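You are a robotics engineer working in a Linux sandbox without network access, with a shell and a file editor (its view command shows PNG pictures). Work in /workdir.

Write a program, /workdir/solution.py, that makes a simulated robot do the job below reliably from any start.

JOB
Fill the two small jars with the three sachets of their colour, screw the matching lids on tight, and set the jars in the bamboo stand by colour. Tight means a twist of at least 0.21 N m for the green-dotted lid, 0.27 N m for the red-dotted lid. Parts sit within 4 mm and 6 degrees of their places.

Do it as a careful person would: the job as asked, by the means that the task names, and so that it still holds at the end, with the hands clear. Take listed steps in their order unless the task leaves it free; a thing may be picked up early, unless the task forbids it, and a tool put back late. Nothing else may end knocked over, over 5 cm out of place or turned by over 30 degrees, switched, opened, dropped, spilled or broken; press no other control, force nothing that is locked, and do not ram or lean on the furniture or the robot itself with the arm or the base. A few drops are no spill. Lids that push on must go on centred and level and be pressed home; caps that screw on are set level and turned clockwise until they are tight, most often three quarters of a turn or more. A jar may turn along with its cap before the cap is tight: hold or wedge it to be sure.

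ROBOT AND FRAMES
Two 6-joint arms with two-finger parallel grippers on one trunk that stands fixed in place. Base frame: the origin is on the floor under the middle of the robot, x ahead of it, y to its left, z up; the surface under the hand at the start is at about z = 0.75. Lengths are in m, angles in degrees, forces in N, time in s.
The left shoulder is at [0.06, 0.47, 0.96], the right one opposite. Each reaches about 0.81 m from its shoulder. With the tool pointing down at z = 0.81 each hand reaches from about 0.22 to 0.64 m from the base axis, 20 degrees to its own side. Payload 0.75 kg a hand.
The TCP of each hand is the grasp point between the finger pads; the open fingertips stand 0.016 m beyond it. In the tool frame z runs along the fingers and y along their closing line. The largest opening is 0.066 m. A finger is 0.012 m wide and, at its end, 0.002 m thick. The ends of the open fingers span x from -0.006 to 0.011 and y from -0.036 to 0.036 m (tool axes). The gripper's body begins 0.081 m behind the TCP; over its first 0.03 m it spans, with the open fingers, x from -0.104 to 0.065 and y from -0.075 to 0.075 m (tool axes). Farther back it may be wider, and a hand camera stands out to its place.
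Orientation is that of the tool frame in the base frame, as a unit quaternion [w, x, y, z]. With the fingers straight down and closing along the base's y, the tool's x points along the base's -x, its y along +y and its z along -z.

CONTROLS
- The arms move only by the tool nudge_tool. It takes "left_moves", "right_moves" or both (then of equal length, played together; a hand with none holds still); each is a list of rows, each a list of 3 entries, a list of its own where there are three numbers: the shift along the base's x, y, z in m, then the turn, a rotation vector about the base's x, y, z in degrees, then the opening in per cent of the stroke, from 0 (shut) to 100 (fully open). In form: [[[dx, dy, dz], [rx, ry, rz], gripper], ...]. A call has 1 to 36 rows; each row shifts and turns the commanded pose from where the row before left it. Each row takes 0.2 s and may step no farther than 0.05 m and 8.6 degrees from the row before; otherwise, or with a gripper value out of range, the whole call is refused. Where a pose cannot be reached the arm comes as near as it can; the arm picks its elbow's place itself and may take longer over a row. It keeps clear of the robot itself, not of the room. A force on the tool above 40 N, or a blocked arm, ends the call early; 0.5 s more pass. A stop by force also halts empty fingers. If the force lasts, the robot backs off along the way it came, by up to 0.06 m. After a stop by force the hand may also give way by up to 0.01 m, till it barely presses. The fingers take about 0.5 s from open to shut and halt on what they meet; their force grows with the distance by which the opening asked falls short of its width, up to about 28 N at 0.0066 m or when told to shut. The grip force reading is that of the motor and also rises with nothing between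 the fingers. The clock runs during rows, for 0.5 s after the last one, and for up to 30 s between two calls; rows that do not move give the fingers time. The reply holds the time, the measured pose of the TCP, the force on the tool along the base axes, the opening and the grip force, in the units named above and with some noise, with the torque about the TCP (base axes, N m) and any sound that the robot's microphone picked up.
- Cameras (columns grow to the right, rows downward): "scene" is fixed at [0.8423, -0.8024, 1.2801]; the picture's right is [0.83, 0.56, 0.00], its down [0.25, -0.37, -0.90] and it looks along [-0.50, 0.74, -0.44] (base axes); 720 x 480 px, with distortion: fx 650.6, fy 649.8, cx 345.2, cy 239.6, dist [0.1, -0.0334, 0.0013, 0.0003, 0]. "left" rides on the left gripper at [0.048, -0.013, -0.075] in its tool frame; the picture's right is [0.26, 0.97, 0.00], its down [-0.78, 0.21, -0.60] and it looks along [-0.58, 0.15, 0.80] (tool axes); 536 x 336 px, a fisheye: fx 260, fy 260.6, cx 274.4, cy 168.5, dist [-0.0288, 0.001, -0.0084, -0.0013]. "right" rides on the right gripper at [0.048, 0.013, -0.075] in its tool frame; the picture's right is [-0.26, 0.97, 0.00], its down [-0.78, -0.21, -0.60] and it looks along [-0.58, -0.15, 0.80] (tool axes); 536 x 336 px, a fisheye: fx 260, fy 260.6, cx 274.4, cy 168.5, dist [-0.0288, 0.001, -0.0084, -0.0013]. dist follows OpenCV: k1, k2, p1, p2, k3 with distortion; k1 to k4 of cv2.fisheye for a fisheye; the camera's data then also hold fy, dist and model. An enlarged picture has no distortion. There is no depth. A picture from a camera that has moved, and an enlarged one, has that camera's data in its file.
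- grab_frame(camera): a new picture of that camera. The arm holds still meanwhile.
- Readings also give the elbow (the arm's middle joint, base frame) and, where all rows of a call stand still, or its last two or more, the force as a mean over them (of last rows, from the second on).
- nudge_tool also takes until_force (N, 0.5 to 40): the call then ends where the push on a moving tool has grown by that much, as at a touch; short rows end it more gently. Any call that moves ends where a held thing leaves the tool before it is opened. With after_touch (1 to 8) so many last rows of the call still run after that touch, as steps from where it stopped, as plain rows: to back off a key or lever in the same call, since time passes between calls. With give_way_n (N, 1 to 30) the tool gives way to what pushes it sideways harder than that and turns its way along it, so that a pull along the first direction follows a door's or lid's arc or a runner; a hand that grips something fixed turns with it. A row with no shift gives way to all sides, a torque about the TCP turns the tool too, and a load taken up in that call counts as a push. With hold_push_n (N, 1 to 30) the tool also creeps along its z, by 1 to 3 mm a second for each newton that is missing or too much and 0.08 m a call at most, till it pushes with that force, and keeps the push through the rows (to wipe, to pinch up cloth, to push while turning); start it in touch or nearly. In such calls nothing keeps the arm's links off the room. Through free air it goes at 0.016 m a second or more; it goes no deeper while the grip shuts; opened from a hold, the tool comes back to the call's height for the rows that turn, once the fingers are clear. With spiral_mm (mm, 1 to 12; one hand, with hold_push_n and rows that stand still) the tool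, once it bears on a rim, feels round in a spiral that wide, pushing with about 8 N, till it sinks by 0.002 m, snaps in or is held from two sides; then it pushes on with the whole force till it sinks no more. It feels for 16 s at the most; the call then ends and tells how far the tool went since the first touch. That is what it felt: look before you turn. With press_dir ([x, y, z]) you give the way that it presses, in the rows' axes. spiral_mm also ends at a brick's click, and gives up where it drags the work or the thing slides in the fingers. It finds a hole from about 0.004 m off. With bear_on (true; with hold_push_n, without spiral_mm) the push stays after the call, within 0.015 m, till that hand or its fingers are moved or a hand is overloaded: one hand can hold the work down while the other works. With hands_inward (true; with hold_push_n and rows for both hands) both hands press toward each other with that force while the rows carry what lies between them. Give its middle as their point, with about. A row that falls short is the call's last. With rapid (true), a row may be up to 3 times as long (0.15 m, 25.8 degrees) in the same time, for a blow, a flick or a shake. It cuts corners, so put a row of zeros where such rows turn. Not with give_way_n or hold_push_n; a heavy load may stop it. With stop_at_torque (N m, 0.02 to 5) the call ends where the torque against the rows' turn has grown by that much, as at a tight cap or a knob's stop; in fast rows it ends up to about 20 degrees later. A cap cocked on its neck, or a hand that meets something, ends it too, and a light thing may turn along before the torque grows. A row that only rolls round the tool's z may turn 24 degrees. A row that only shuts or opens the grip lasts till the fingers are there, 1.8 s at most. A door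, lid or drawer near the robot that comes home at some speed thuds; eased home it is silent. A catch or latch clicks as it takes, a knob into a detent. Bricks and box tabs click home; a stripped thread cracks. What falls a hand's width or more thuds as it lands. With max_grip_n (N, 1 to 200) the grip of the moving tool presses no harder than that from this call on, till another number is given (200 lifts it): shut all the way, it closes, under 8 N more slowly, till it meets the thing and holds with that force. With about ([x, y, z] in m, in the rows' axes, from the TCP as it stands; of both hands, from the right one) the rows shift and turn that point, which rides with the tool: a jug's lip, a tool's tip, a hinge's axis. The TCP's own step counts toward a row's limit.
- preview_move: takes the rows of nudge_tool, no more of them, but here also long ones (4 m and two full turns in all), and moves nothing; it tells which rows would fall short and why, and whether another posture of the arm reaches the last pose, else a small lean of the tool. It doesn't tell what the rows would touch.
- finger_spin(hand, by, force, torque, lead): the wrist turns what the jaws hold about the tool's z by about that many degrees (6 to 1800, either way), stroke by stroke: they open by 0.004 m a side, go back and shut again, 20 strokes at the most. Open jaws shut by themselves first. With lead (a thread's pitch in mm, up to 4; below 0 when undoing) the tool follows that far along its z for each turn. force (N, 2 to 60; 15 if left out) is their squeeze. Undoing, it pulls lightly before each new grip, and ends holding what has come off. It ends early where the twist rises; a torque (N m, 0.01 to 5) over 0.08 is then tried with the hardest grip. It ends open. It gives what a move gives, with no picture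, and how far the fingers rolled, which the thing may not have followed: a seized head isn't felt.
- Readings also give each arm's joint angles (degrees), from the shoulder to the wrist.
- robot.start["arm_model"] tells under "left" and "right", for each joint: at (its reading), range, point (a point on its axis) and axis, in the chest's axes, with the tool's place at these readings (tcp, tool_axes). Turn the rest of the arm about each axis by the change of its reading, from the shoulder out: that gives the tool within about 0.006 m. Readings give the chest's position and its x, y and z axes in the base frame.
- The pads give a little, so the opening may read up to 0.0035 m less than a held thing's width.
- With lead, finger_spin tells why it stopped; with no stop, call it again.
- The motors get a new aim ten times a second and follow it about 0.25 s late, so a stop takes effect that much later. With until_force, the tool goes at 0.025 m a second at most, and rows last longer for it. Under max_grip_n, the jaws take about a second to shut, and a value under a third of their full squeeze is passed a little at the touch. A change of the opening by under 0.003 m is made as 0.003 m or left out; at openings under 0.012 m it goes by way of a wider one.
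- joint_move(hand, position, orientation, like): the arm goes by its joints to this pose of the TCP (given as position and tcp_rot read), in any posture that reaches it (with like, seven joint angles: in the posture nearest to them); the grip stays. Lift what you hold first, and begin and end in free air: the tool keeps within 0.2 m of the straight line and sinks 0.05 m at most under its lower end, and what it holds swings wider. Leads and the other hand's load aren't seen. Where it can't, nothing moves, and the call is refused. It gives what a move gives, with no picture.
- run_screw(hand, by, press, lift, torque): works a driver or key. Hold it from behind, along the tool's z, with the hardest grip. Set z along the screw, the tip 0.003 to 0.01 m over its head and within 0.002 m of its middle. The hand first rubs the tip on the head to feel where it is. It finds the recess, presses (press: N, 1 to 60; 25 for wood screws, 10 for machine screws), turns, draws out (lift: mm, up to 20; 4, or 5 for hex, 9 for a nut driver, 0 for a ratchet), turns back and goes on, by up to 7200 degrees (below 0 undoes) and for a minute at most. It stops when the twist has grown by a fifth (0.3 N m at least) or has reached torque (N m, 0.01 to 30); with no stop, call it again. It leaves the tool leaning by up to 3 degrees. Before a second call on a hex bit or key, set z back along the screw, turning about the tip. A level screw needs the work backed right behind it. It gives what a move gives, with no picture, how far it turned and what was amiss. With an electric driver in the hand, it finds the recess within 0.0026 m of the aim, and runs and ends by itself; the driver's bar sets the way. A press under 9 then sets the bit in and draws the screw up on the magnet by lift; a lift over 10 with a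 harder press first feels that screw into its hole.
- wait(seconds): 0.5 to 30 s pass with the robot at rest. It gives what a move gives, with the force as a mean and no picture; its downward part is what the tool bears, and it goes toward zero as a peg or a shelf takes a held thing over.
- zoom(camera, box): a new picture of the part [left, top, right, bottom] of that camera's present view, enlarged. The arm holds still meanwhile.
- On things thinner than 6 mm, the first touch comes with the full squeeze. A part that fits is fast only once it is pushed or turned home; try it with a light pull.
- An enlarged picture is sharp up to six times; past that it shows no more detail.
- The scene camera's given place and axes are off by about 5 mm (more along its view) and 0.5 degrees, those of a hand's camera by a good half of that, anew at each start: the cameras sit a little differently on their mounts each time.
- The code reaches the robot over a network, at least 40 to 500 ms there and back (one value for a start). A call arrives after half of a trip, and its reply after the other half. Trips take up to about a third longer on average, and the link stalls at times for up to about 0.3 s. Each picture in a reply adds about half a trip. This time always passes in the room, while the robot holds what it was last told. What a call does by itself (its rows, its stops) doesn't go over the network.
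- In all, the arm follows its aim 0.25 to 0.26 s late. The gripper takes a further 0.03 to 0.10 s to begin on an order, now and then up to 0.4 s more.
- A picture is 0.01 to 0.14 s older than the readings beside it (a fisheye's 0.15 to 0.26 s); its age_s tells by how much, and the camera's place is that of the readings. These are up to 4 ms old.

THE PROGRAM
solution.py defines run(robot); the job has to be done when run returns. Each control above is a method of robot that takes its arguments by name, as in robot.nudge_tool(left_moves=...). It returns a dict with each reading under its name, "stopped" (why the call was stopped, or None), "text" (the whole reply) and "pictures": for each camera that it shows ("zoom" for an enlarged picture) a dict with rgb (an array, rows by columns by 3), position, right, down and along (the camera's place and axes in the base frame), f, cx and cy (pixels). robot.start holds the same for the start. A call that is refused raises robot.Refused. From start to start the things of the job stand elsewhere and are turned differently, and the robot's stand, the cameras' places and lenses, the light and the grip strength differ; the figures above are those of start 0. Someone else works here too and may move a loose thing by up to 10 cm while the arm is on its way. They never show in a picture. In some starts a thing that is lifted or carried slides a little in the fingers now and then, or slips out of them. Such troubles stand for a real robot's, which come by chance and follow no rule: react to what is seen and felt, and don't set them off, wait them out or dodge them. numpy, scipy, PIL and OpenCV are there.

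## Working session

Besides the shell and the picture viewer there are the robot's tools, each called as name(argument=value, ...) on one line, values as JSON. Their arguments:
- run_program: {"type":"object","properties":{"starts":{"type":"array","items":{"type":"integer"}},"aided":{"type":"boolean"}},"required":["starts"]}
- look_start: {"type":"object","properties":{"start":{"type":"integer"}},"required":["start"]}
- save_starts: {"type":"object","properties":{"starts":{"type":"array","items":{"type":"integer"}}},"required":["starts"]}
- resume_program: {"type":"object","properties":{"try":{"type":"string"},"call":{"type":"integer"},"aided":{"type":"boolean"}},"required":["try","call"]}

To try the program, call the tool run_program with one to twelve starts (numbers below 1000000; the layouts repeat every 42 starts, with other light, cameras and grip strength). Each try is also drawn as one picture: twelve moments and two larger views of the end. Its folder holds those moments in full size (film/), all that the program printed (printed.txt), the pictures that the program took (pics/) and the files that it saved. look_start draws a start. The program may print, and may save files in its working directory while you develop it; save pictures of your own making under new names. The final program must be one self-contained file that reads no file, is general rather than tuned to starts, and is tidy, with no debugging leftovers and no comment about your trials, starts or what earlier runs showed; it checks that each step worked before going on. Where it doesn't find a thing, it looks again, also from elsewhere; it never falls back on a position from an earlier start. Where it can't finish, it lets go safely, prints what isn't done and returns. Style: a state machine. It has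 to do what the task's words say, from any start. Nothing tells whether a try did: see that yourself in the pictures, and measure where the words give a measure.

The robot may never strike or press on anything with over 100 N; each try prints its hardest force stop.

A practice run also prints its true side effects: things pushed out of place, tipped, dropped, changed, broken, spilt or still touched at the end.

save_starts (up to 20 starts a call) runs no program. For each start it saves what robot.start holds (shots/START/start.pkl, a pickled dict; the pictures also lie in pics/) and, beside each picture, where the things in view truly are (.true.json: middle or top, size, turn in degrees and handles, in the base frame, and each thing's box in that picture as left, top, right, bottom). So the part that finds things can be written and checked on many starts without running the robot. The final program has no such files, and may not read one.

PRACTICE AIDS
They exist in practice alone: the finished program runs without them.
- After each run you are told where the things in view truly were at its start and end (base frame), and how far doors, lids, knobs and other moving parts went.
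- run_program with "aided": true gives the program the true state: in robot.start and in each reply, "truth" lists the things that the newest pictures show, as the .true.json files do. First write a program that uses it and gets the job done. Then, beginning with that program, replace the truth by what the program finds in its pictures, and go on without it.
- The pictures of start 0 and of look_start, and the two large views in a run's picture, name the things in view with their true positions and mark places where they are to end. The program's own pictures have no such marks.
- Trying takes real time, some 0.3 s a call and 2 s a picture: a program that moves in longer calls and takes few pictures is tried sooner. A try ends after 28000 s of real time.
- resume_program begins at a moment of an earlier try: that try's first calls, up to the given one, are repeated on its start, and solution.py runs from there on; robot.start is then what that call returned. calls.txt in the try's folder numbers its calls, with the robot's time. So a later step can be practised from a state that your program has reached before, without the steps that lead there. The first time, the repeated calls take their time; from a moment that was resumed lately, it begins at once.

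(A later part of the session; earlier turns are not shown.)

```bash
cd /workdir && cat src/50_plans.py src/55_scout.py
```

```text
# ---------------------------------------------------------------- plans

def side_grip(height, pitch):
    """The tool's pose in the frame of a jar that it holds from the side."""
    return frame((-0.006, 0, height), tool_axes(0, pitch * DEG))


LEVEL_GRIPS = [(0, side_grip(0.085, 84)), (0.6, side_grip(0.092, 84))]
ANY_GRIPS = LEVEL_GRIPS + [(4, side_grip(0.09, 70)), (8, side_grip(0.09, 55))]
LID_GRIP = frame(Z * 0.0205, tool_axes(0))
SACHET_GRIPS = [frame(Z * 0.11, tool_axes(0, pitch * DEG)) for pitch in (30, 22, 38, 14, 46)]
SACHET_OPENING = 0.024

# While it is filled the jar leans away from the right hand, so that the sachets stack on its lower wall.
# A station is a frame at the jar's foot: x along the sachets' width, y toward that wall, z along the jar.
STATION_LEAN, STATION_TO_JAR = 24 * DEG, turn(Z * 110 * DEG)


class Planner:
    """Chooses ways, grips and places that keep the arms clear of the room and of their own limits."""

    TABLE_TOP = (Body(box((0.2, -0.8, TABLE - 0.1), (1.0, 0.8, TABLE))), frame())
    LOOKOUTS = ((0.3, 40, -5), (0.3, 55, 20), (0.24, 15, -10), (0.24, 15, 20), (0.3, 70, 0), (0.36, 55, 35))

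    def __init__(self, scene):
        self.scene, self.table, self.troubled, self.idle_moves = scene, None, [], 0
        self.left, self.right = scene.arms

    @property
    def move_cost(self):
        """The cost of moving a jar once more. It rises while moves bring no progress, so that they don't go on."""
        return 12 * 3 ** max(self.idle_moves - 2, 0)

    def room(self, *left_out):
        return self.scene.solids(*self.scene.arms, *left_out)

    def clutter(self, solids):
        return self.table.cost(solids) if self.table else 0.0

    def pose_costs(self, arm, tools, room, opening, load=()):
        """The costs of taking up these tool poses, more where something went wrong. load lists solids in the tool's frame."""
        yield 3 * sum(length(difference(tool, pose) * np.repeat((20, 6), 3)) < 1 for tool in tools for pose in self.troubled)
        postures = [arm.joints_for(tool) for tool in tools]
        yield sum(arm.strain(q) for q in postures)
        for q, tool in zip(postures, tools):
            solids = arm.solids(q, opening) + [(body, tool @ held) for body, held in load]
            yield self.clutter(solids)
            yield sum(crowding(min(gap(solid, other) for solid in solids)) for other in room)

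    def route(self, arm, goal):
        """Joint angles, one a row, that lead through free air to a pose: up, across and down.

        A jar is kept upright and low, and goes round things rather than over them.
        """
        start, room = arm.pose, self.scene.solids(arm) + [self.TABLE_TOP]
        load = [(thing.body, thing.held) for thing in self.scene.held_by(arm)]
        jars = [thing for thing in self.scene.held_by(arm) if isinstance(thing, Jar)]

        def moving(q):
            solids = arm.solids(q)
            return solids + [(body, solids[0][1] @ held) for body, held in load]

        def gaps(solids):
            return np.array([min(gap(solid, other, 0.025) for solid in solids) for other in room])

        def lean(tool):
            return sum((np.cross(Z, (tool @ jar.held)[:3, 2]) for jar in jars), np.zeros(3))

        def rows(height, across, detour, righting):
            path = [arm.joints]
            over_start, over_goal = (stepped(pose, np.r_[Z * max(0, height - pose[2, 3]), -righting * lean(pose)])
                                     for pose in (start, goal))
            path += arm.line(path[-1], over_start) if righting or height > start[2, 3] else []
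            halfway = shifted(stepped(over_start, difference(over_goal, over_start) / 2), detour)
            for pose in [halfway] * bool(detour.any()) + [over_goal]:
                path += across(path[-1], pose)
            return np.array(path + (arm.line(path[-1], goal) if righting or height > goal[2, 3] else []))

        def costs(option):
            yield (30 if jars else 6) * (option[0] - heights[0]) + 0.5 * (option[1] == arm.arc) + 6 * length(option[2])
            yield 4 * (is_leaning - option[3])
            path = rows(*option)
            yield 0.01 * len(path) + 50 * (length(path[-1] - arm.joints_for(goal)) > DEG)
            yield max(0, max(map(arm.strain, path)) - strain_at_ends)
            yield UNFIT * any(tilt(arm.tool_at(q) @ jar.held) > 45 * DEG for jar in jars for q in path)
            worst = np.zeros(len(room) + 1)
            for solids in map(moving, np.concatenate([path[1:], (path[1:] + path[:-1]) / 2])):
                now = [crowding(margin) * (margin < allowed) for margin, allowed in zip(gaps(solids), at_ends)]
                now = np.maximum(worst, now + [self.clutter(solids) - clutter_at_ends])
                yield (now - worst).sum()
                worst = now

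        ends = moving(arm.joints), moving(arm.joints_for(goal))
        at_ends = np.minimum(gaps(ends[0]), np.maximum(gaps(ends[1]), 3 * MM)) - MM
        clutter_at_ends = max(map(self.clutter, ends))
        strain_at_ends = min(max(arm.strain(arm.joints), arm.strain(arm.joints_for(goal))), UNFIT / 2)
        is_caught = load and gaps(ends[0][2:]).min() < MM
        heights = (start[2, 3] + 0.025 if is_caught else min(start[2, 3], goal[2, 3])) + np.arange(0, 0.32, 0.03)
        options = list(itertools.product(heights, (arm.line, arm.arc), [Z * 0]))
        ways = (heights[:4], [arm.line]) if jars else (heights[::3], [arm.line, arm.arc])
        options += itertools.product(*ways, [*ring(6) * 0.07, *ring(8) * 0.14])
        is_leaning = int(max(length(lean(start)), length(lean(goal))) > 8 * DEG)
        best, _ = cheapest([(*option, righting) for option in options for righting in range(is_leaning + 1)], costs)
        require(best, f"the {arm.side} arm has no free way")
        return list(rows(*best)[1:])

    @staticmethod
    def raised(arm, reach, inward, pitch):
        yaw = np.sign(arm.shoulder[1]) * -inward * DEG
        return frame(arm.shoulder + level(yaw) * reach + Z * 0.06, tool_axes(yaw, pitch * DEG))

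    def rest(self, arm):
        """A pose out of the other arm's way."""
        return self.raised(arm, 0.24, 45, 0)

    def lookouts(self, arm):
        """Poses from which a hand's camera overlooks its side of the table."""
        return [self.raised(arm, *lookout) for lookout in self.LOOKOUTS]

    def viewpoint(self, arm, point, distance, yaw, pitch, slant):
        """The tool pose that has a point in view at a slant to the fingers, or None if it isn't free."""
        axes = tool_axes(yaw, pitch)
        ray = axes @ (-np.sin(slant), 0, np.cos(slant))
        tool = frame(point - ray * distance - axes @ (arm.mount[:3, 3] * (1, 0, 1)), axes)
        load = [(thing.body, thing.held) for thing in self.scene.held_by(arm)]
        return tool if sum(self.pose_costs(arm, [tool], self.scene.solids(arm), arm.opening, load)) < 2 else None

    def side_hold(self, arm, place, room, grips):
        """The best tool pose for holding a jar at a place from the side, and its cost."""
        def tool(aside, grip):
            return frame(place[:3, 3], rot(Z * (arm.bearing(place[:3, 3]) + aside))) @ grip[1]

        def costs(option):
            yield option[1][0] + (option[0] / (35 * DEG)) ** 2
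            hold = tool(*option)
            yield arm.wobble(hold)
            yield from self.pose_costs(arm, [hold, backed(hold), shifted(backed(hold), Z * 0.08)], room, STROKE)

        best, cost = cheapest(itertools.product(np.arange(-70, 71, 7) * DEG, grips), costs)
        return best and tool(*best), cost

    def lid_hold(self, lid, room):
        """The best tool pose for picking up a lid, and its cost."""
        def tool(aside):
            return on_table(lid.at(0), self.right.bearing(lid.at(0)) + aside) @ LID_GRIP

        def costs(aside):
            yield (aside / (120 * DEG)) ** 2
            yield from self.pose_costs(self.right, [tool(aside), backed(tool(aside), 0.06)], room, STROKE)

        best, cost = cheapest(np.arange(-150, 151, 15) * DEG, costs)
        return None if best is None else tool(best), cost

    def wound_back(self, point):
        """A lid's pose at a point from which the right wrist can turn it farthest clockwise."""
        return frame(point, rot(Z * (self.right.bearing(point) + 150 * DEG)))

    def sachet_hold(self, sachet):
        """The tool pose for taking a sachet from the rack, with the hand on its own side."""
        flipped = sachet.pose[:3, 0] @ level(self.left.bearing(sachet.at(0))) < 0
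        pose = sachet.pose @ turn(Z * np.pi * flipped)

        def cost(grip):
            tools = [shifted(pose @ grip, Z * lift) for lift in (0, 0.14)]
            return self.left.wobble(tools[0]) / 4 + sum(self.pose_costs(self.left, tools, [], SACHET_OPENING))

        return pose @ min(SACHET_GRIPS, key=cost)

    @staticmethod
    def jar_view(grip):
        """Where in a station the left hand holds its sachet while its camera looks at the jar."""
        return np.array([-max(0.055, 0.26 * np.tan(np.pi - tilt(grip)) - 0.07), 0, 0.165])

    def station(self, jar):
        """Where the right hand holds a jar for the left one to fill it."""
        room = self.room()
        picks = [self.sachet_hold(sachet) for sachet in self.scene.held_by(self.scene.rack) if sachet.colour == jar.colour]
        grips = [grip for grip in SACHET_GRIPS if any(abs(tilt(grip) - tilt(pick)) < 3 * DEG for pick in picks)] or SACHET_GRIPS[:1]
        picking = [solid for pick in picks for lift in (0, 0.07, 0.14)
                   for solid in self.left.solids(self.left.joints_for(shifted(pick, Z * lift)), SACHET_OPENING)]

        def pose(x, y, height, yaw):
            return frame((x, y, TABLE + height), rot(Z * yaw) @ rot(-X * STATION_LEAN))

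        def costs(option):
            yield 12 * option[2] + ((option[3] + 40 * DEG) / (40 * DEG)) ** 2 + 3 * abs(option[1] + 0.06)
            station = pose(*option)
            hold = station @ STATION_TO_JAR @ inverse(jar.held)
            fills = [station @ foot @ grip for grip in grips for foot in (
                frame(Z * 0.045), frame(Z * 0.134), frame(Z * 0.17, rot(-Y * 15 * DEG)), frame(self.jar_view(grip)))]
            holding = self.right.solids(self.right.joints_for(hold)) + [(jar.body, station)]
            yield 2 * (self.table.room_at(station[:3, 3]) < Jar.RADIUS) + 3 * (self.right.joints_for(hold)[4] > 0)
            yield 2 * self.left.wobble(fills[1]) + max(map(self.left.wobble, fills[2::4])) / 2 + self.right.wobble(hold) / 4
            yield from self.pose_costs(self.right, [hold], room, None, [(jar.body, jar.held)])
            yield from self.pose_costs(self.left, fills, room + holding[:2], SACHET_OPENING)
            yield 2 * crowding(min(gap(solid, other) for solid in holding for other in picking) - 0.01) if picks else 0

        options = grid(np.arange(0.27, 0.5, 0.04), np.arange(-0.22, 0.1, 0.04), (0.028, 0.06, 0.15),
                       np.arange(-55, 21, 15) * DEG)
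        best, _ = cheapest(options, costs)
        require(best is not None, "there is no room for filling the " + jar.name)
        return pose(*best)

    def places(self, jar, costs, *left_out):
        """The best place on the bare table to set a jar down, and its cost. costs(place, room) rates one."""
        room = self.room(jar, *left_out)
        points = grid(np.arange(0.24, 0.7, 0.015), np.arange(-0.6, 0.2, 0.015))

        def all_costs(place):
            yield crowding(2 * (self.table.room_at(place[:3, 3]) - Jar.RADIUS))
            rating = costs(place, room)
            yield next(rating)
            yield sum(crowding(1.5 * gap((jar.body, place), other)) for other in room)
            yield from rating
            yield self.side_hold(self.right, place, room, [(0, inverse(jar.held))] if jar.holder else LEVEL_GRIPS)[1]

        return cheapest(map(on_table, points[self.table.room_at(points) > Jar.RADIUS]), all_costs)

    def capping_costs(self, jar, place, room):
        """The costs of screwing a jar's lid on at a place, with the left hand steadying the jar."""
        turning = frame(place[:3, 3] + Z * (Jar.LID_SET + 0.04), tool_axes(self.right.bearing(place[:3, 3])))
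        reaching = frame(place[:3, 3], rot(Z * self.left.bearing(place[:3, 3]))) @ LEVEL_GRIPS[0][1]
        yield (sum(arm.strain(arm.joints_for(tool)) for arm, tool in ((self.right, turning), (self.left, reaching)))
               + self.right.wobble(shifted(turning, -Z * 0.02)))
        hold, cost = self.side_hold(self.left, place, room, LEVEL_GRIPS)
        yield cost
        lid = self.scene.lids[jar.colour]
        if not lid.holder:
            steadying = self.left.solids(self.left.joints_for(hold), 2 * Jar.RADIUS) + [(jar.body, place)]
            yield self.lid_hold(lid, [solid for solid in room if solid[0] is not Lid.body or apart(solid[1], lid.pose) > MM] + steadying)[1]

    def capping_place(self, jar, *left_out):
        return self.places(jar, functools.partial(self.capping_costs, jar), *left_out)

    def parking_place(self, jar):
        """A place where a jar is in nobody's way."""
        scene = self.scene
        lids = [lid for lid in scene.lids.values() if not lid.holder]
        others = [other for other in scene.jars.values() if other is not jar and not other.holder]

        def costs(place, room):
            crowded = [apart(place, lid.pose) - 0.065 for lid in lids]
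            crowded += [apart(place, scene.stand.well(colour)) - 0.06 for colour in COLOURS]
            yield (sum(crowding(margin / 2.5) for margin in crowded)
                   + 25 * max(0, 0.92 - length(place[:2, 3] - self.left.shoulder[:2])))
            for other in others:
                room = self.room(jar, other) + [(jar.body, place)]
                yield self.side_hold(self.right, other.pose, room, ANY_GRIPS)[1]

        return self.places(jar, costs)

    def way_down(self, jar):
        """The nearest tool pose at which a badly held jar can be let go: on the bare table and nearly upright."""
        room, lean = self.room(jar), min(tilt(jar.pose), 8 * DEG)
        axes = rot(unit(np.cross(jar.pose[:3, 2], Z)) * (tilt(jar.pose) - lean)) @ jar.pose[:3, :3]

        def place(x, y, yaw):
            return frame(on_table(jar.at(0))[:3, 3] + (x, y, Jar.RADIUS * lean), rot(Z * yaw) @ axes)

        def costs(option):
            yield 2 * option.any() + length(option * (30, 30, 3))
            foot = place(*option)
            yield 2 * (self.table.room_at(foot[:3, 3]) < Jar.RADIUS) + 30 * (self.table.room_at(foot[:3, 3]) < -0.02)
            yield sum(crowding(2 * gap((jar.body, foot), other) + 0.005) for other in room)
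            tool = foot @ inverse(jar.held)
            yield from self.pose_costs(self.right, [tool, backed(tool)], room, STROKE)

        line = np.arange(-8, 9) * 0.02
        best, _ = cheapest(grid(line, line, np.arange(-2, 3) * 25 * DEG), costs)
        return (jar.taken_from if best is None else place(*best)) @ inverse(jar.held)

    def easiest(self, jars):
        return min(jars, key=lambda jar: self.side_hold(self.right, jar.pose, self.room(jar), LEVEL_GRIPS)[1])

    def next_to_cap(self, jars):
        """The jar to go on with, and whether it can be capped where it stands or has to be moved."""
        ready, cost = cheapest(jars, lambda jar: self.capping_costs(jar, jar.pose, self.room(jar)))
        if cost < 20:
            return ready, True
        jar = self.easiest(jars)
        other, = set(self.scene.jars.values()) - {jar}
        moved = self.capping_place(jar)[1]
        cleared = self.capping_place(jar, other)[1] + self.move_cost if moved > self.move_cost else UNFIT
        if ready and cost < min(moved, cleared) + self.move_cost:
            return ready, True
        return jar if moved <= cleared else other, False

    def grips_for_well(self, jar, room):
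        """The grips that a jar may be taken or held with, each with the cost of setting it in its well."""
        grips = [(0, inverse(jar.held))] if jar.holder else ANY_GRIPS
        return [(self.side_hold(self.right, self.scene.stand.well(jar.colour), room, [grip])[1], grip[1]) for grip in grips]

    def next_to_stand(self, jars):
        """The jar to begin with, so that neither is in the way of the other. None if there is no such order."""
        def costs(order):
            yield min(self.move_cost / 2, UNFIT / 2) * (not order[0].holder)
            poses = {jar: jar.pose for jar in self.scene.jars.values()}
            for jar in order:
                room = self.room(*poses) + [(other.body, pose) for other, pose in poses.items() if other is not jar]
                poses[jar], grips = self.scene.stand.well(jar.colour), self.grips_for_well(jar, room)
                yield grips[0][0] if jar.holder else self.side_hold(self.right, jar.pose, room, grips)[1]

        order, _ = cheapest(itertools.permutations(jars), costs)
        return order[0] if order else None


# ---------------------------------------------------------------- looking about

class Scout:
    """Takes the hand cameras about to find the things and to keep track of them."""

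    # A view is (how far the hand is turned outward, its pitch, the distance, the angle between the fingers and the ray).
    VIEWS = ((0, 5, 0.30, 14), (45, 15, 0.29, 14), (-25, 15, 0.29, 14), (0, 35, 0.30, 14), (25, -10, 0.27, 14),
             (40, 35, 0.30, 14), (-20, -10, 0.27, 14), (0, 50, 0.30, 14), (70, 10, 0.29, 14), (15, 25, 0.38, 14),
             (15, 55, 0.4, 14))

    def __init__(self, scene, plan):
        self.scene, self.plan = scene, plan
        self.wide_views, self.knows_fingers, self.searches = [], set(), dict.fromkeys(scene.arms, 0)

    def travel(self, arm, goal):
        if arm.miss(goal) > 3 * MM:
            arm.traverse(self.plan.route(arm, goal))

    def withdraw(self, arm):
        self.travel(arm, self.plan.rest(arm))

    def look(self, arm):
        picture = arm.look()
        self.wide_views.append((arm, picture))
        if arm not in self.knows_fingers and arm.grip > 99 and self.scene.sight_fingertips(arm):
            self.knows_fingers.add(arm)
        return picture

    def look_round(self, arm, point, count, views=VIEWS):
        """Take a hand's camera to one free viewpoint of a point after another."""
        for aside, pitch, distance, slant in views:
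            yaw = arm.bearing(point) + np.sign(arm.shoulder[1]) * aside * DEG
            tool = self.plan.viewpoint(arm, point, distance, yaw, pitch * DEG, slant * DEG)
            if count and tool is not None and tool[2, 3] > TABLE + 0.16:
                self.travel(arm, tool)
                count -= 1
                yield

    def search(self, arm, things):
        """Look over the table from one lookout after another till the things are found."""
        for lookout in np.roll(self.plan.lookouts(arm), -self.searches[arm], 0):
            if not any(thing.is_missed for thing in things):
                break
            self.travel(arm, lookout)
            picture = self.look(arm)
            for thing in things:
                if thing.is_missed and thing.found:
                    self.scene.sight(arm, thing, 0.012)
            for thing in things:
                if thing.is_missed:
                    picture.pose = arm.camera_at(picture.joints)
                    self.scene.discover(arm, picture, thing)
        self.searches[arm] += 1

    def check(self, arm, thing, times=1):
        """Measure a thing from good viewpoints, and tell whether it is still about where it was."""
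        thing.is_missed = True
        for _ in self.look_round(arm, thing.at(thing.eye_level), times + 2):
            times -= self.scene.sight(arm, thing, 0.012)
            if not times:
                break
        return not thing.is_missed

    def finds_in_hand(self, arm, thing):
        """Measure a thing that a hand still feels. If a jar has slid out of that hand's view, the other hand looks."""
        scene, (other,) = self.scene, set(self.scene.arms) - {arm}
        is_seen = thing.fits(arm) and scene.track(arm, thing)
        if is_seen or not isinstance(thing, Jar):
            return is_seen
        scene.put(thing, arm, thing.held @ frame(Z * (inverse(thing.held)[2, 3] - Jar.NECK)), scene.GRIPPED * 6)
        views = self.look_round(other, thing.at(thing.eye_level), 5, sorted(self.VIEWS, key=lambda view: -view[1]))
        return any(scene.sight(other, thing, 0.045, 0.2) for _ in views)

    def finds_in_pocket(self, arm, sachet):
        """Whether a sachet that has got away from the fingers is back in its pocket."""
        last_known, votes = sachet.pose, np.zeros(3)
        self.scene.put_in_pocket(sachet)
        for _ in self.look_round(arm, sachet.at(0.08), 3):
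            votes += self.scene.colour_votes(arm, arm.look(), sachet)
        is_there = votes[COLOURS.index(sachet.colour)] > 0.35 * votes[2]
        if not is_there:
            self.scene.put_down(sachet, last_known)
        return is_there

    def calibrate(self, arm, things):
        """Find some things and see them from several sides, which reveals the errors of an arm's readings."""
        scene = self.scene
        scene.mistrust(arm)
        self.knows_fingers.discard(arm)
        for thing in things:
            if thing.found and not thing.holder:
                scene.loosen(thing, scene.STANDING)
        self.search(arm, things)
        things, sightings, scene.surprises = [thing for thing in things if thing.found], 0, 0
        require(things, f"the {arm.side} camera finds nothing")
        for _ in self.look_round(arm, np.mean([thing.at(0.02) for thing in things[:3]], 0), 5):
            self.look(arm)
            if scene.stand.found and not scene.sight(arm, scene.stand, 0.025):
                scene.sight(arm, scene.stand, 0.07)
            sightings += sum(scene.sight(arm, thing, 0.025) for thing in things if thing is not scene.stand)
        require(sightings > 2 and scene.surprises < 2, f"the {arm.side} camera's pictures don't agree")

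    def read_colours(self, arm):
        """Tell the sachets' colours from the arm's wide pictures."""
        votes = np.zeros((len(self.scene.sachets), 3))
        for _, picture in [view for view in self.wide_views if view[0] is arm][-5:]:
            picture.pose = arm.camera_at(picture.joints)
            votes += [self.scene.colour_votes(arm, picture, sachet) for sachet in self.scene.sachets]
        greenness = (votes[:, 0] - votes[:, 1]) / (votes[:, 2] + 0.01)
        require(np.sum(greenness > 0.1) == np.sum(greenness < -0.1) == 3, "the sachets' colours aren't plain")
        for sachet, value in zip(self.scene.sachets, greenness):
            sachet.colour = "green" if value > 0 else "red"
```

```bash
cd /workdir && cat src/60_job.py
```

```text
# ---------------------------------------------------------------- the job

class Job:
    """A state machine: each state does one step, checks it and returns the next state."""

    MOST_STEPS, MOST_TROUBLES = 200, 14

    # How far toward the jar's lower wall the first, second and third sachet go, in its mouth and farther down.
    STACKING = ((-0.001, 0.004), (-0.003, 0.001), (-0.0065, -0.007))

    # A sachet goes in corner first. Its way, as (shift along its width, height of its foot, lean in degrees):
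    WAY_IN = ((0.003, 0.137, -15), (-0.003, 0.131, -15), (-0.002, 0.124, -12), (0, 0.110, 0))

    def __init__(self, robot):
        self.robot, self.scene = robot, Scene(robot)
        self.plan = Planner(self.scene)
        self.scout = Scout(self.scene, self.plan)
        self.left, self.right = self.scene.arms
        self.jars = list(self.scene.jars.values())
        self.jar = self.sachet = None
        self.tight, self.troubles, self.is_surveyed = set(), 0, False

    def run(self):
        state = self.survey
        for _ in range(self.MOST_STEPS):
            try:
                state = state()
            except (Trouble, self.robot.Refused) as trouble:
                print(f"{state.__name__}: {trouble}")
                self.troubles += 1
                self.plan.troubled += [arm.pose for arm in self.scene.arms]
                state = self.recover if self.troubles < self.MOST_TROUBLES else None
            if state is None:
                break
        self.finish()

    # -- what is left to do

    @property
    def lid(self):
        return self.scene.lids[self.jar.colour]

    def sachets_for(self, jar):
        return [sachet for sachet in self.scene.sachets if sachet.colour in (jar.colour, None) and sachet.holder is not jar]

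    def unfilled(self):
        return [jar for jar in self.jars if self.sachets_for(jar)]

    def uncapped(self):
        return [jar for jar in self.jars if jar not in self.tight]

    def unplaced(self):
        return [jar for jar in self.jars if jar.holder is not self.scene.stand]

    # -- steps that several states share

    def reach_round(self, arm, thing, tool, distance=0.045):
        """Bring the open fingers round a thing, after a last look at it from close by."""
        expected = thing.at(tool[2, 3] - thing.at(0)[2])
        height = tool[2, 3] - thing.at(0)[2]
        self.scout.travel(arm, backed(tool, distance))
        require(self.scene.track(arm, thing), f"the {thing.name} isn't where it was")
        tool = shifted(tool, thing.at(height) - expected)
        arm.settle(backed(tool, distance), 1.5 * MM)
        arm.settle(tool)

    def shut_on(self, arm, thing):
        arm.set_grip(0, thing.grip_force)
        require(thing.fits(arm), f"the {arm.side} hand hasn't got the {thing.name}")

    def check_hold(self, arm, thing):
        require(thing.fits(arm) and self.scene.track(arm, thing), f"the {thing.name} has slipped out")
        require(self.sits_well(thing), f"the {thing.name} has slid in the fingers")

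    @staticmethod
    def sits_well(thing):
        tool = inverse(thing.held)
        return not isinstance(thing, Jar) or tool[2, 3] < 0.104 and length(tool[:2, 3]) < 0.014 and tilt(tool) > 86 * DEG

    def sticks_out(self, low, high):
        """Whether the right camera sees a sachet in the middle of the held jar's mouth, between two heights."""
        points = grid(np.linspace(-0.011, 0.011, 7), [0], np.linspace(low, high, 9))
        station = self.jar.pose @ inverse(STATION_TO_JAR)
        return self.scene.colour_share(self.right, self.jar.colour, apply(station, points)) > 0.22

    def leave_jar(self, height=0.22):
        """Draw the left hand back along the jar's axis."""
        rise = height - (inverse(self.jar.pose) @ self.left.pose)[2, 3]
        self.left.move(shifted(self.left.pose, self.jar.pose[:3, 2] * max(rise, 0)), touching=True)

    def let_go(self, arm):
        """Open a shut hand and back it off the way it points."""
        if arm.grip == 0:
            arm.set_grip(STROKE if arm is self.right or arm.opening > SACHET_OPENING else SACHET_OPENING)
            for thing in self.scene.held_by(arm):
                self.scene.put_down(thing, thing.pose)
            arm.move(backed(arm.pose, 0.05), touching=True)

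    def put_back(self, arm):
        """Set down what a hand holds, a jar near by and other things where they were taken from, and let go."""
        for thing in self.scene.held_by(arm):
            tool = self.plan.way_down(thing) if isinstance(thing, Jar) else thing.taken_from @ inverse(thing.held)
            if apart(thing.pose, tool @ thing.held) > 0.008:
                over = shifted(tool, Z * (0.055 if isinstance(thing, Sachet) else 0.015))
                self.scout.travel(arm, over)
                arm.settle(over, 1.5 * MM)
            arm.move(shifted(tool, -Z * 3 * MM), speed=0.03, touching=True)
        self.let_go(arm)

    def carry(self, goal):
        """Take the jar to a pose in short legs, so that it isn't dragged far if it slides down."""
        right, jar, path = self.right, self.jar, None
        while path is None or path:
            held = jar.held
            path = path or self.plan.route(right, goal @ inverse(held))
            leg = path[:1] + list(itertools.takewhile(lambda q: apart(right.tool_at(q), right.pose) < 0.075, path[1:]))
            right.traverse(leg)
            self.check_hold(right, jar)
            path = path[len(leg):] if length(difference(jar.held, held)[:3]) < 6 * MM else None

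    def seat(self, thing, entry, depth, play):
        """Lower a held thing through a pose. If it lands on a rim, lift it and try where it's likeliest to fit."""
        right, line = self.right, np.arange(-5, 5.1, 0.5) * MM
        offsets = grid(line, line, [0])
        odds, fits = np.exp(-(length(offsets) / (2 * MM)) ** 2 / 2), length(offsets[:, None] - offsets) < play
        for _ in range(8):
            right.dip(shifted(entry, offsets[(fits @ odds).argmax()]) @ inverse(thing.held), depth)
            beside = offsets - (thing.at(0) - entry[:3, 3]) * (1, 1, 0)
            self.check_hold(right, thing)
            height, is_level = thing.at(0)[2] - entry[2, 3], tilt(thing.pose) < 4 * DEG
            if height < -3 * MM and is_level:
                return
            odds[length(beside) < play] *= 0.1
            if isinstance(thing, Lid) and not is_level:
                odds[beside @ thing.pose[:3, 2] > 0] *= 0.2
            right.move(shifted(right.pose, Z * (0.012 - height)), touching=True)
            self.check_hold(right, thing)
        raise Trouble(f"the {thing.name} doesn't go into its place")

    def lid_sits_level(self):
        """Measure a lid that has been set on its jar."""
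        scene = self.scene
        scene.put(self.lid, self.jar, frame(Z * Jar.LID_SET), scene.ON_NECK)
        if not scene.track(self.right, self.lid) or apart(self.lid.pose, self.jar.pose) > 0.015:
            scene.put_down(self.lid, self.lid.pose)
            raise Trouble(f"the {self.lid.name} isn't on its jar")
        return tilt(self.lid.pose) < 4 * DEG and self.lid.held[2, 3] < Jar.LID_SET + 5.5 * MM

    # -- states

    def survey(self):
        scene, scout = self.scene, self.scout
        for arm, other, things in ((self.right, self.left, scene.loose[:-1]), (self.left, self.right, [scene.rack])):
            scout.withdraw(other)
            arm.set_grip(STROKE)
            scout.calibrate(arm, things)
        if not self.plan.table:
            scout.read_colours(self.left)
            scout.search(self.left, scene.loose)
            for thing in scene.loose:
                require(thing.found, f"the {thing.name} isn't found")
            self.plan.table = TableMap(scene, scout.wide_views)
        self.is_surveyed = True
        return self.find_again

    def choose_step(self):
        """Both jars are filled, then both are capped, then both go into the stand."""
        for thing in self.scene.held_by(self.right):
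            self.jar = self.scene.jars[thing.colour]
            if isinstance(thing, Lid):
                return self.steady_jar
            return self.present_jar if thing in self.unfilled() else self.put_jar
        if self.unfilled():
            waiting = [self.scene.jars[sachet.colour] for sachet in self.scene.held_by(self.left)]
            self.jar = self.plan.easiest(waiting or self.unfilled())
        elif self.uncapped():
            self.jar, ready = self.plan.next_to_cap(self.uncapped())
            if ready:
                return self.steady_jar
        elif self.unplaced():
            self.jar = self.plan.next_to_stand(self.unplaced()) or self.plan.easiest(self.unplaced())
        else:
            return self.inspect
        return self.take_jar

    def take_jar(self):
        right, jar = self.right, self.jar
        self.scout.withdraw(self.left)
        right.set_grip(STROKE)
        grips = LEVEL_GRIPS if self.unfilled() else ANY_GRIPS
        if not self.uncapped():
            require(self.scout.check(right, self.scene.stand), "the stand isn't where it was")
            grips = [(min(cost, UNFIT / 2), grip) for cost, grip in self.plan.grips_for_well(jar, self.plan.room(jar))]
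        tool, _ = self.plan.side_hold(right, jar.pose, self.plan.room(jar), grips)
        require(tool is not None, f"there is no room to grip the {jar.name}")
        self.reach_round(right, jar, tool)
        self.shut_on(right, jar)
        self.scene.put_in_hand(jar, right)
        right.move(shifted(right.pose, Z * 0.025), touching=True)
        self.check_hold(right, jar)
        return self.choose_step

    def present_jar(self):
        self.carry(self.plan.station(self.jar) @ STATION_TO_JAR)
        return self.pick_sachet

    def pick_sachet(self):
        left = self.left
        for self.sachet in self.scene.held_by(left):
            return self.insert_sachet
        self.sachet = self.sachets_for(self.jar)[0]
        left.set_grip(SACHET_OPENING)
        require(self.scout.check(left, self.scene.rack), "the rack isn't where it was")
        tool = self.plan.sachet_hold(self.sachet)
        self.scout.travel(left, shifted(tool, Z * 0.04))
        left.settle(shifted(tool, Z * 0.04), 1.5 * MM)
        left.settle(tool)
        self.shut_on(left, self.sachet)
        self.scene.put_in_hand(self.sachet, left)
        left.move(shifted(left.pose, Z * 0.055), touching=True)
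        require(self.sachet.fits(left), "the sachet hasn't come along")
        return self.insert_sachet

    def insert_sachet(self):
        left, right, jar, sachet, scene = self.left, self.right, self.jar, self.sachet, self.scene
        in_mouth, farther_down = self.STACKING[3 - len(self.sachets_for(jar))]

        def tool(along, height, lean, aside=in_mouth):
            foot = frame((along, aside, height), rot(Y * lean * DEG))
            return jar.pose @ inverse(STATION_TO_JAR) @ foot @ inverse(sachet.held)

        def is_down_to(height):
            return (inverse(jar.pose) @ sachet.pose)[2, 3] < height + 5 * MM

        self.scout.travel(left, tool(self.plan.jar_view(inverse(sachet.held))[0], 0.165, 0))
        require(sachet.fits(left), "the sachet has slipped out")
        self.check_hold(right, jar)
        scene.sight(left, jar)
        for _ in range(3):
            along, _, lean = self.WAY_IN[0]
            left.move(tool(along, 0.168, lean), speed=0.12)
            require(sachet.fits(left) and scene.track(right, sachet), "the sachet isn't seen over the jar")
            left.settle(tool(along, 0.15, lean), 1.2 * MM, speed=0.04)
            left.move(*(tool(*point) for point in self.WAY_IN), speed=0.025, touching=True)
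            if is_down_to(self.WAY_IN[-1][1]) and self.sticks_out(0.14, 0.17):
                left.move(tool(0, 0.095, 0, farther_down), tool(0, 0.045, 0, farther_down), speed=0.04, touching=True)
                if is_down_to(0.045):
                    return self.release_sachet
            left.move(tool(0, 0.16, 0), touching=True)
            self.check_hold(right, jar)
        raise Trouble("the sachet doesn't go into the jar")

    def release_sachet(self):
        """Let go of a sachet in the jar. If it is wedged in the neck, push it down with the fingertips."""
        left, jar = self.left, self.jar
        left.set_grip(0.02)
        self.leave_jar()
        self.scene.put(self.sachet, jar, frame(), self.scene.FIXED)
        self.plan.idle_moves = 0
        if self.sticks_out(0.126, 0.142):
            over = left.pose
            left.set_grip(0)
            left.move(shifted(over, jar.at(Jar.HEIGHT + 0.008) - over[:3, 3]), over, speed=0.03, touching=True)
            left.set_grip(0.02)
            require(not self.sticks_out(0.126, 0.142), f"a sachet sticks out of the {jar.name}")
        return self.pick_sachet if self.sachets_for(jar) else self.put_jar

    def put_jar(self):
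        """Set the held jar where it is needed next."""
        right, jar, scene = self.right, self.jar, self.scene
        self.scout.withdraw(self.left)
        self.check_hold(right, jar)
        place = None
        if not self.uncapped() and self.plan.next_to_stand(self.unplaced()) is jar:
            return self.stand_jar
        if not self.unfilled() and jar in self.uncapped():
            place, _ = self.plan.capping_place(jar)
        if place is None:
            place, _ = self.plan.parking_place(jar)
        require(place is not None, f"there is no room to set the {jar.name} down")
        self.plan.idle_moves += 1
        require(self.plan.idle_moves < 9, "moving the jars about doesn't help")
        place = self.hover(place, 0.012)
        self.lower(place)
        self.let_go(right)
        require(scene.sight(right, jar), f"the {jar.name} doesn't stand where it was put")
        return self.choose_step

    def hover(self, place, height):
        """Carry the jar to a height over a place. Gives the place, turned the way the jar faces."""
        right, jar = self.right, self.jar
        tool, _ = self.plan.side_hold(right, place, self.plan.room(jar), [(0, inverse(jar.held))])
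        require(tool is not None, f"there is no room for the hand with the {jar.name}")
        place = tool @ jar.held
        self.carry(shifted(place, Z * (height + 0.01)))
        right.settle(shifted(place, Z * height) @ inverse(jar.held), 1.5 * MM)
        return place

    def lower(self, place, beyond=0.004):
        """Lower the jar till it bears on something. Gives how high over the place that is."""
        self.right.move(shifted(place, -Z * beyond) @ inverse(self.jar.held), speed=0.025, touching=True)
        return self.jar.at(0)[2] - place[2, 3]

    def steady_jar(self):
        left, jar = self.left, self.jar
        self.scout.withdraw(self.right)
        left.set_grip(STROKE)
        tool, _ = self.plan.side_hold(left, jar.pose, self.plan.room(jar), LEVEL_GRIPS)
        require(tool is not None, f"there is no room to steady the {jar.name}")
        self.reach_round(left, jar, tool)
        self.shut_on(left, jar)
        self.scene.loosen(jar, self.scene.STANDING / 20)
        require(self.scene.sight(left, jar), f"the {jar.name} isn't seen in the hand")
        return self.set_lid if self.lid.holder is self.right else self.pick_lid

    def pick_lid(self):
        """Take the lid from the table, or grip it anew on its jar."""
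        right, lid, is_seated = self.right, self.lid, False
        right.set_grip(STROKE)
        if lid.holder:
            self.scout.travel(right, backed(self.plan.wound_back(lid.at(0)) @ LID_GRIP))
            is_seated = self.lid_sits_level()
            tool = self.plan.wound_back(lid.at(0)) @ LID_GRIP
        else:
            require(self.scout.check(right, self.jar, 2), f"the {self.jar.name} isn't seen")
            tool, _ = self.plan.lid_hold(lid, self.scene.solids(right, lid))
            require(tool is not None, f"there is no room to grip the {lid.name}")
        self.reach_round(right, lid, tool, 0.04)
        self.shut_on(right, lid)
        return self.screw_lid if is_seated else self.lift_lid

    def lift_lid(self):
        self.scene.put_in_hand(self.lid, self.right)
        self.right.move(shifted(self.right.pose, Z * 0.03), touching=True)
        self.check_hold(self.right, self.lid)
        return self.set_lid

    def set_lid(self):
        right, lid = self.right, self.lid
        entry = self.plan.wound_back(self.jar.at(Jar.HEIGHT + 0.5 * MM))
        self.scout.travel(right, shifted(entry, Z * 0.02) @ inverse(lid.held))
        self.check_hold(right, lid)
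        self.seat(lid, entry, 0.0105, 1.3 * MM)
        is_askew = tilt(lid.held) < 177 * DEG
        self.scene.put(lid, self.jar, frame(Z * Jar.LID_SET), self.scene.ON_NECK)
        if is_askew:
            self.let_go(right)
        return self.pick_lid if is_askew else self.screw_lid

    def screw_lid(self):
        """Turn the lid stroke by stroke till it is tight. If it gets cocked, undo the stroke and set it anew."""
        right, jar, lid, scene = self.right, self.jar, self.lid, self.scene
        for _ in range(4):
            is_tight = self.twist_stroke(Lid.TIGHT[jar.colour])
            right.send([right.at_rest(right.joints)])
            if not self.lid_sits_level():
                right.follow(right.roll_to(-165 * DEG), touching=True)
                return self.lift_lid
            if is_tight:
                break
            right.set_grip(STROKE)
            right.follow(right.roll_to(-150 * DEG))
            self.shut_on(right, lid)
        else:
            raise Trouble(f"the {lid.name} doesn't get tight")
        self.tight.add(jar)
        self.plan.idle_moves = 0
        scene.put(lid, jar, frame(Z * Jar.LID_HOME), scene.ON_NECK / 5)
        self.let_go(right)
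        scene.loosen(jar, scene.STANDING / 8)
        self.let_go(self.left)
        scene.sight(self.left, jar)
        return self.choose_step

    def twist_stroke(self, needed):
        """Turn the lid as far as the wrist goes, under a light press. Tells whether it has become tight."""
        right, running, twists = self.right, [], []
        command = shifted(right.at_rest(right.joints), -Z * 0.007)
        while right.joints[5] < 155 * DEG:
            free = np.median(running) if len(running) > 2 else 0.09
            step = (3 if twists and twists[-1] > free + 0.07 else 12) * DEG
            command = shifted(command, -Z * 0.0036 * step / (2 * np.pi)) @ turn(Z * step)
            right.send([command])
            twists.append(right.torque[2])
            running += twists[-1:] * bool(twists[-1] < 0.17)
            if any(len(twists) >= count and min(twists[-count:]) > free + needed + spare for count, spare in ((2, 0.12), (5, 0.05))):
                return True
        return False

    def stand_jar(self):
        right, jar, scene = self.right, self.jar, self.scene
        place = self.hover(scene.stand.well(jar.colour), 0.03)
        for _ in self.scout.look_round(self.left, place[:3, 3] + Z * 0.05, 3):
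            if scene.shown(self.left, scene.stand)[1] > 0.3 and scene.track(self.left, scene.stand) and scene.sight(self.left, jar):
                break
        require(not scene.stand.is_missed, "the stand isn't where it was")
        place = frame(scene.stand.well(jar.colour)[:3, 3], place[:3, :3])
        self.seat(jar, shifted(place, Z * 0.016), 0.007, 1.8 * MM)
        self.lower(place)
        scene.put(jar, scene.stand, inverse(scene.stand.pose) @ place, np.r_[MM, MM, 0.3 * MM, 0.2 * DEG, 0.2 * DEG, 0.2])
        self.let_go(right)
        require(scene.sight(right, jar), f"the {jar.name} doesn't stand in its well")
        return self.choose_step

    def inspect(self):
        """A last look at both lids, which shows whether their jars stand upright in the wells."""
        scene = self.scene
        self.scout.withdraw(self.left)
        scene.loosen(scene.stand, scene.STANDING / 2)
        for jar in self.jars:
            lid = scene.lids[jar.colour]
            is_seen = any(scene.track(self.right, lid) for _ in self.scout.look_round(self.right, lid.at(0), 3))
            if not is_seen or length(lid.at(0) - apply(scene.stand.well(jar.colour), Z * Jar.LID_HOME)) > 0.006:
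                scene.put_down(jar, jar.pose)
                raise Trouble(f"the {jar.name} has left its well")
        return None

    def recover(self):
        """See what the hands still hold. After several troubles put it down and calibrate the arms anew."""
        scene = self.scene
        self.is_surveyed &= self.troubles % 5 > 0
        for sachet in scene.held_by(self.left):
            if Jar.body.distance(apply(inverse(self.jar.pose), sachet.at(0.006))) < 0:
                if not sachet.fits(self.left):
                    return self.release_sachet
                self.leave_jar(0.27)
        for arm in (self.right, self.left):
            is_held_well = False
            for thing in scene.held_by(arm):
                if arm.opening < 0.4 * thing.width:
                    scene.put_down(thing, thing.pose)
                    thing.is_missed = True
                elif thing is self.sachet or self.scout.finds_in_hand(arm, thing):
                    is_held_well = thing.fits(arm) and self.sits_well(thing) and self.is_surveyed
            if not is_held_well:
                self.put_back(arm)
            elif isinstance(thing, Lid):
                self.scout.withdraw(arm)
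        if not scene.held_by(self.right):
            for thing in scene.loose:
                thing.is_missed = not thing.holder
        return self.find_again if self.is_surveyed else self.survey

    def find_again(self):
        """Search with the empty hands for whatever has been missed."""
        scene = self.scene
        self.scout.withdraw(self.left)
        for arm in (self.right, self.left):
            missed = [thing for thing in scene.loose if thing.is_missed and not thing.holder]
            if missed and not scene.held_by(arm):
                self.scout.search(arm, missed)
                self.scout.withdraw(arm)
        for thing in scene.loose:
            if thing.is_missed and not thing.holder:
                require(scene.held_by(self.right), f"the {thing.name} isn't found")
                self.put_back(self.right)
                return self.recover
        for sachet in scene.sachets:
            if not sachet.holder:
                require(self.scout.finds_in_pocket(self.left, sachet), "a sachet is lost")
        return self.choose_step

    def finish(self):
        """Put down whatever is still held, take the hands away and tell what isn't done."""
        steps = self.put_back, self.put_back, self.let_go, self.scout.withdraw
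        for step, arm in itertools.product(steps, (self.right, self.left)):
            try:
                step(arm)
            except (Trouble, self.robot.Refused) as trouble:
                print(f"finish: {trouble}")
        for jars, what in ((self.unfilled(), "filled"), (self.uncapped(), "capped"), (self.unplaced(), "in the stand")):
            for jar in jars:
                print(f"Not done: the {jar.name} isn't {what}.")


def run(robot):
    Job(robot).run()
```

```bash
cd /workdir && grep -n "twist" runs/037_start1040/out.txt | cut -c1-330; cat an67.py; cat an80.py
```

```text
211:    #353 twist [(88, 0.04), (100, 0.12), (112, 0.04), (124, 0.08), (136, 0.04), (148, 0.16), (151, 0.04), (163, 0.07)] sank 5.2 open 0.0584 0.0568
213:    #370 twist [(-112, 0.3), (-110, 0.33), (-107, 0.37), (-104, 0.43), (-101, 0.47), (-98, 0.47), (-98, 1.02), (-95, 1.21)] sank 0.5 open 0.0582 0.0571
282:    #516 twist [(75, 0.12), (88, 0.09), (99, 0.1), (112, 0.09), (123, 0.1), (135, 0.05), (147, 0.05), (160, 0.04)] sank 4.5 open 0.058 0.0572
284:    #530 twist [(-138, 0.01), (-127, 0.13), (-116, 0.32), (-113, 0.45), (-110, 0.38), (-107, 0.41), (-104, 0.43), (-102, 0.56)] sank 0.9 open 0.0578 0.0572
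from devdata import *
import sys
for run in sorted(sum((glob.glob('runs/%s_*'%a) for a in sys.argv[1:]),[])):
    log=pickle.load(open(run+'/log.pkl','rb')); S=pickle.load(open(run+'/survey.pkl','rb'))['states']
    for (n,name,snap),(m,nx,_) in zip(S,S[1:]):
        if name=='screw_lid':
            R=[r for a,k,r in log[n:m] if a=='nudge_tool' and 'right_moves' in k and len(k['right_moves'])<3 and abs(k['right_moves'][0][1][2])>2]
            T=[r['right_wrist_torque'][2] for r in R]; k=next((i for i,t in enumerate(T) if t>0.25),len(T))
            if R: print(run[5:].replace('_start',':'),pickle.loads(snap)['jar'][0],'grip',R[-1]['left_grasp_force'],R[-1]['right_grasp_force'],'free %.2f'%np.median(T[:k]),[int(t*100) for t in T[k:]])
from devdata import *
import sys
r,pics,log=load('runs/'+sys.argv[1])
for i in range(int(sys.argv[2]),int(sys.argv[3])+1):
    n,k,rep=log[i-1]
    if n!='nudge_tool': continue
    side='right' if 'right_moves' in k else 'left'; rows=np.array([x[0] for x in k[side+'_moves']])
    print(i,side[0],len(rows),'sum',rows.sum(0)*1000,'pos',np.array(rep[side+'_position'])*1000,'op %.1f'%(rep[side+'_opening']*1000),'F',rep[side+'_force'],'q',np.delete(rep[side+'_joint angles'],2),(rep['stopped'] or '')[:30])
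```

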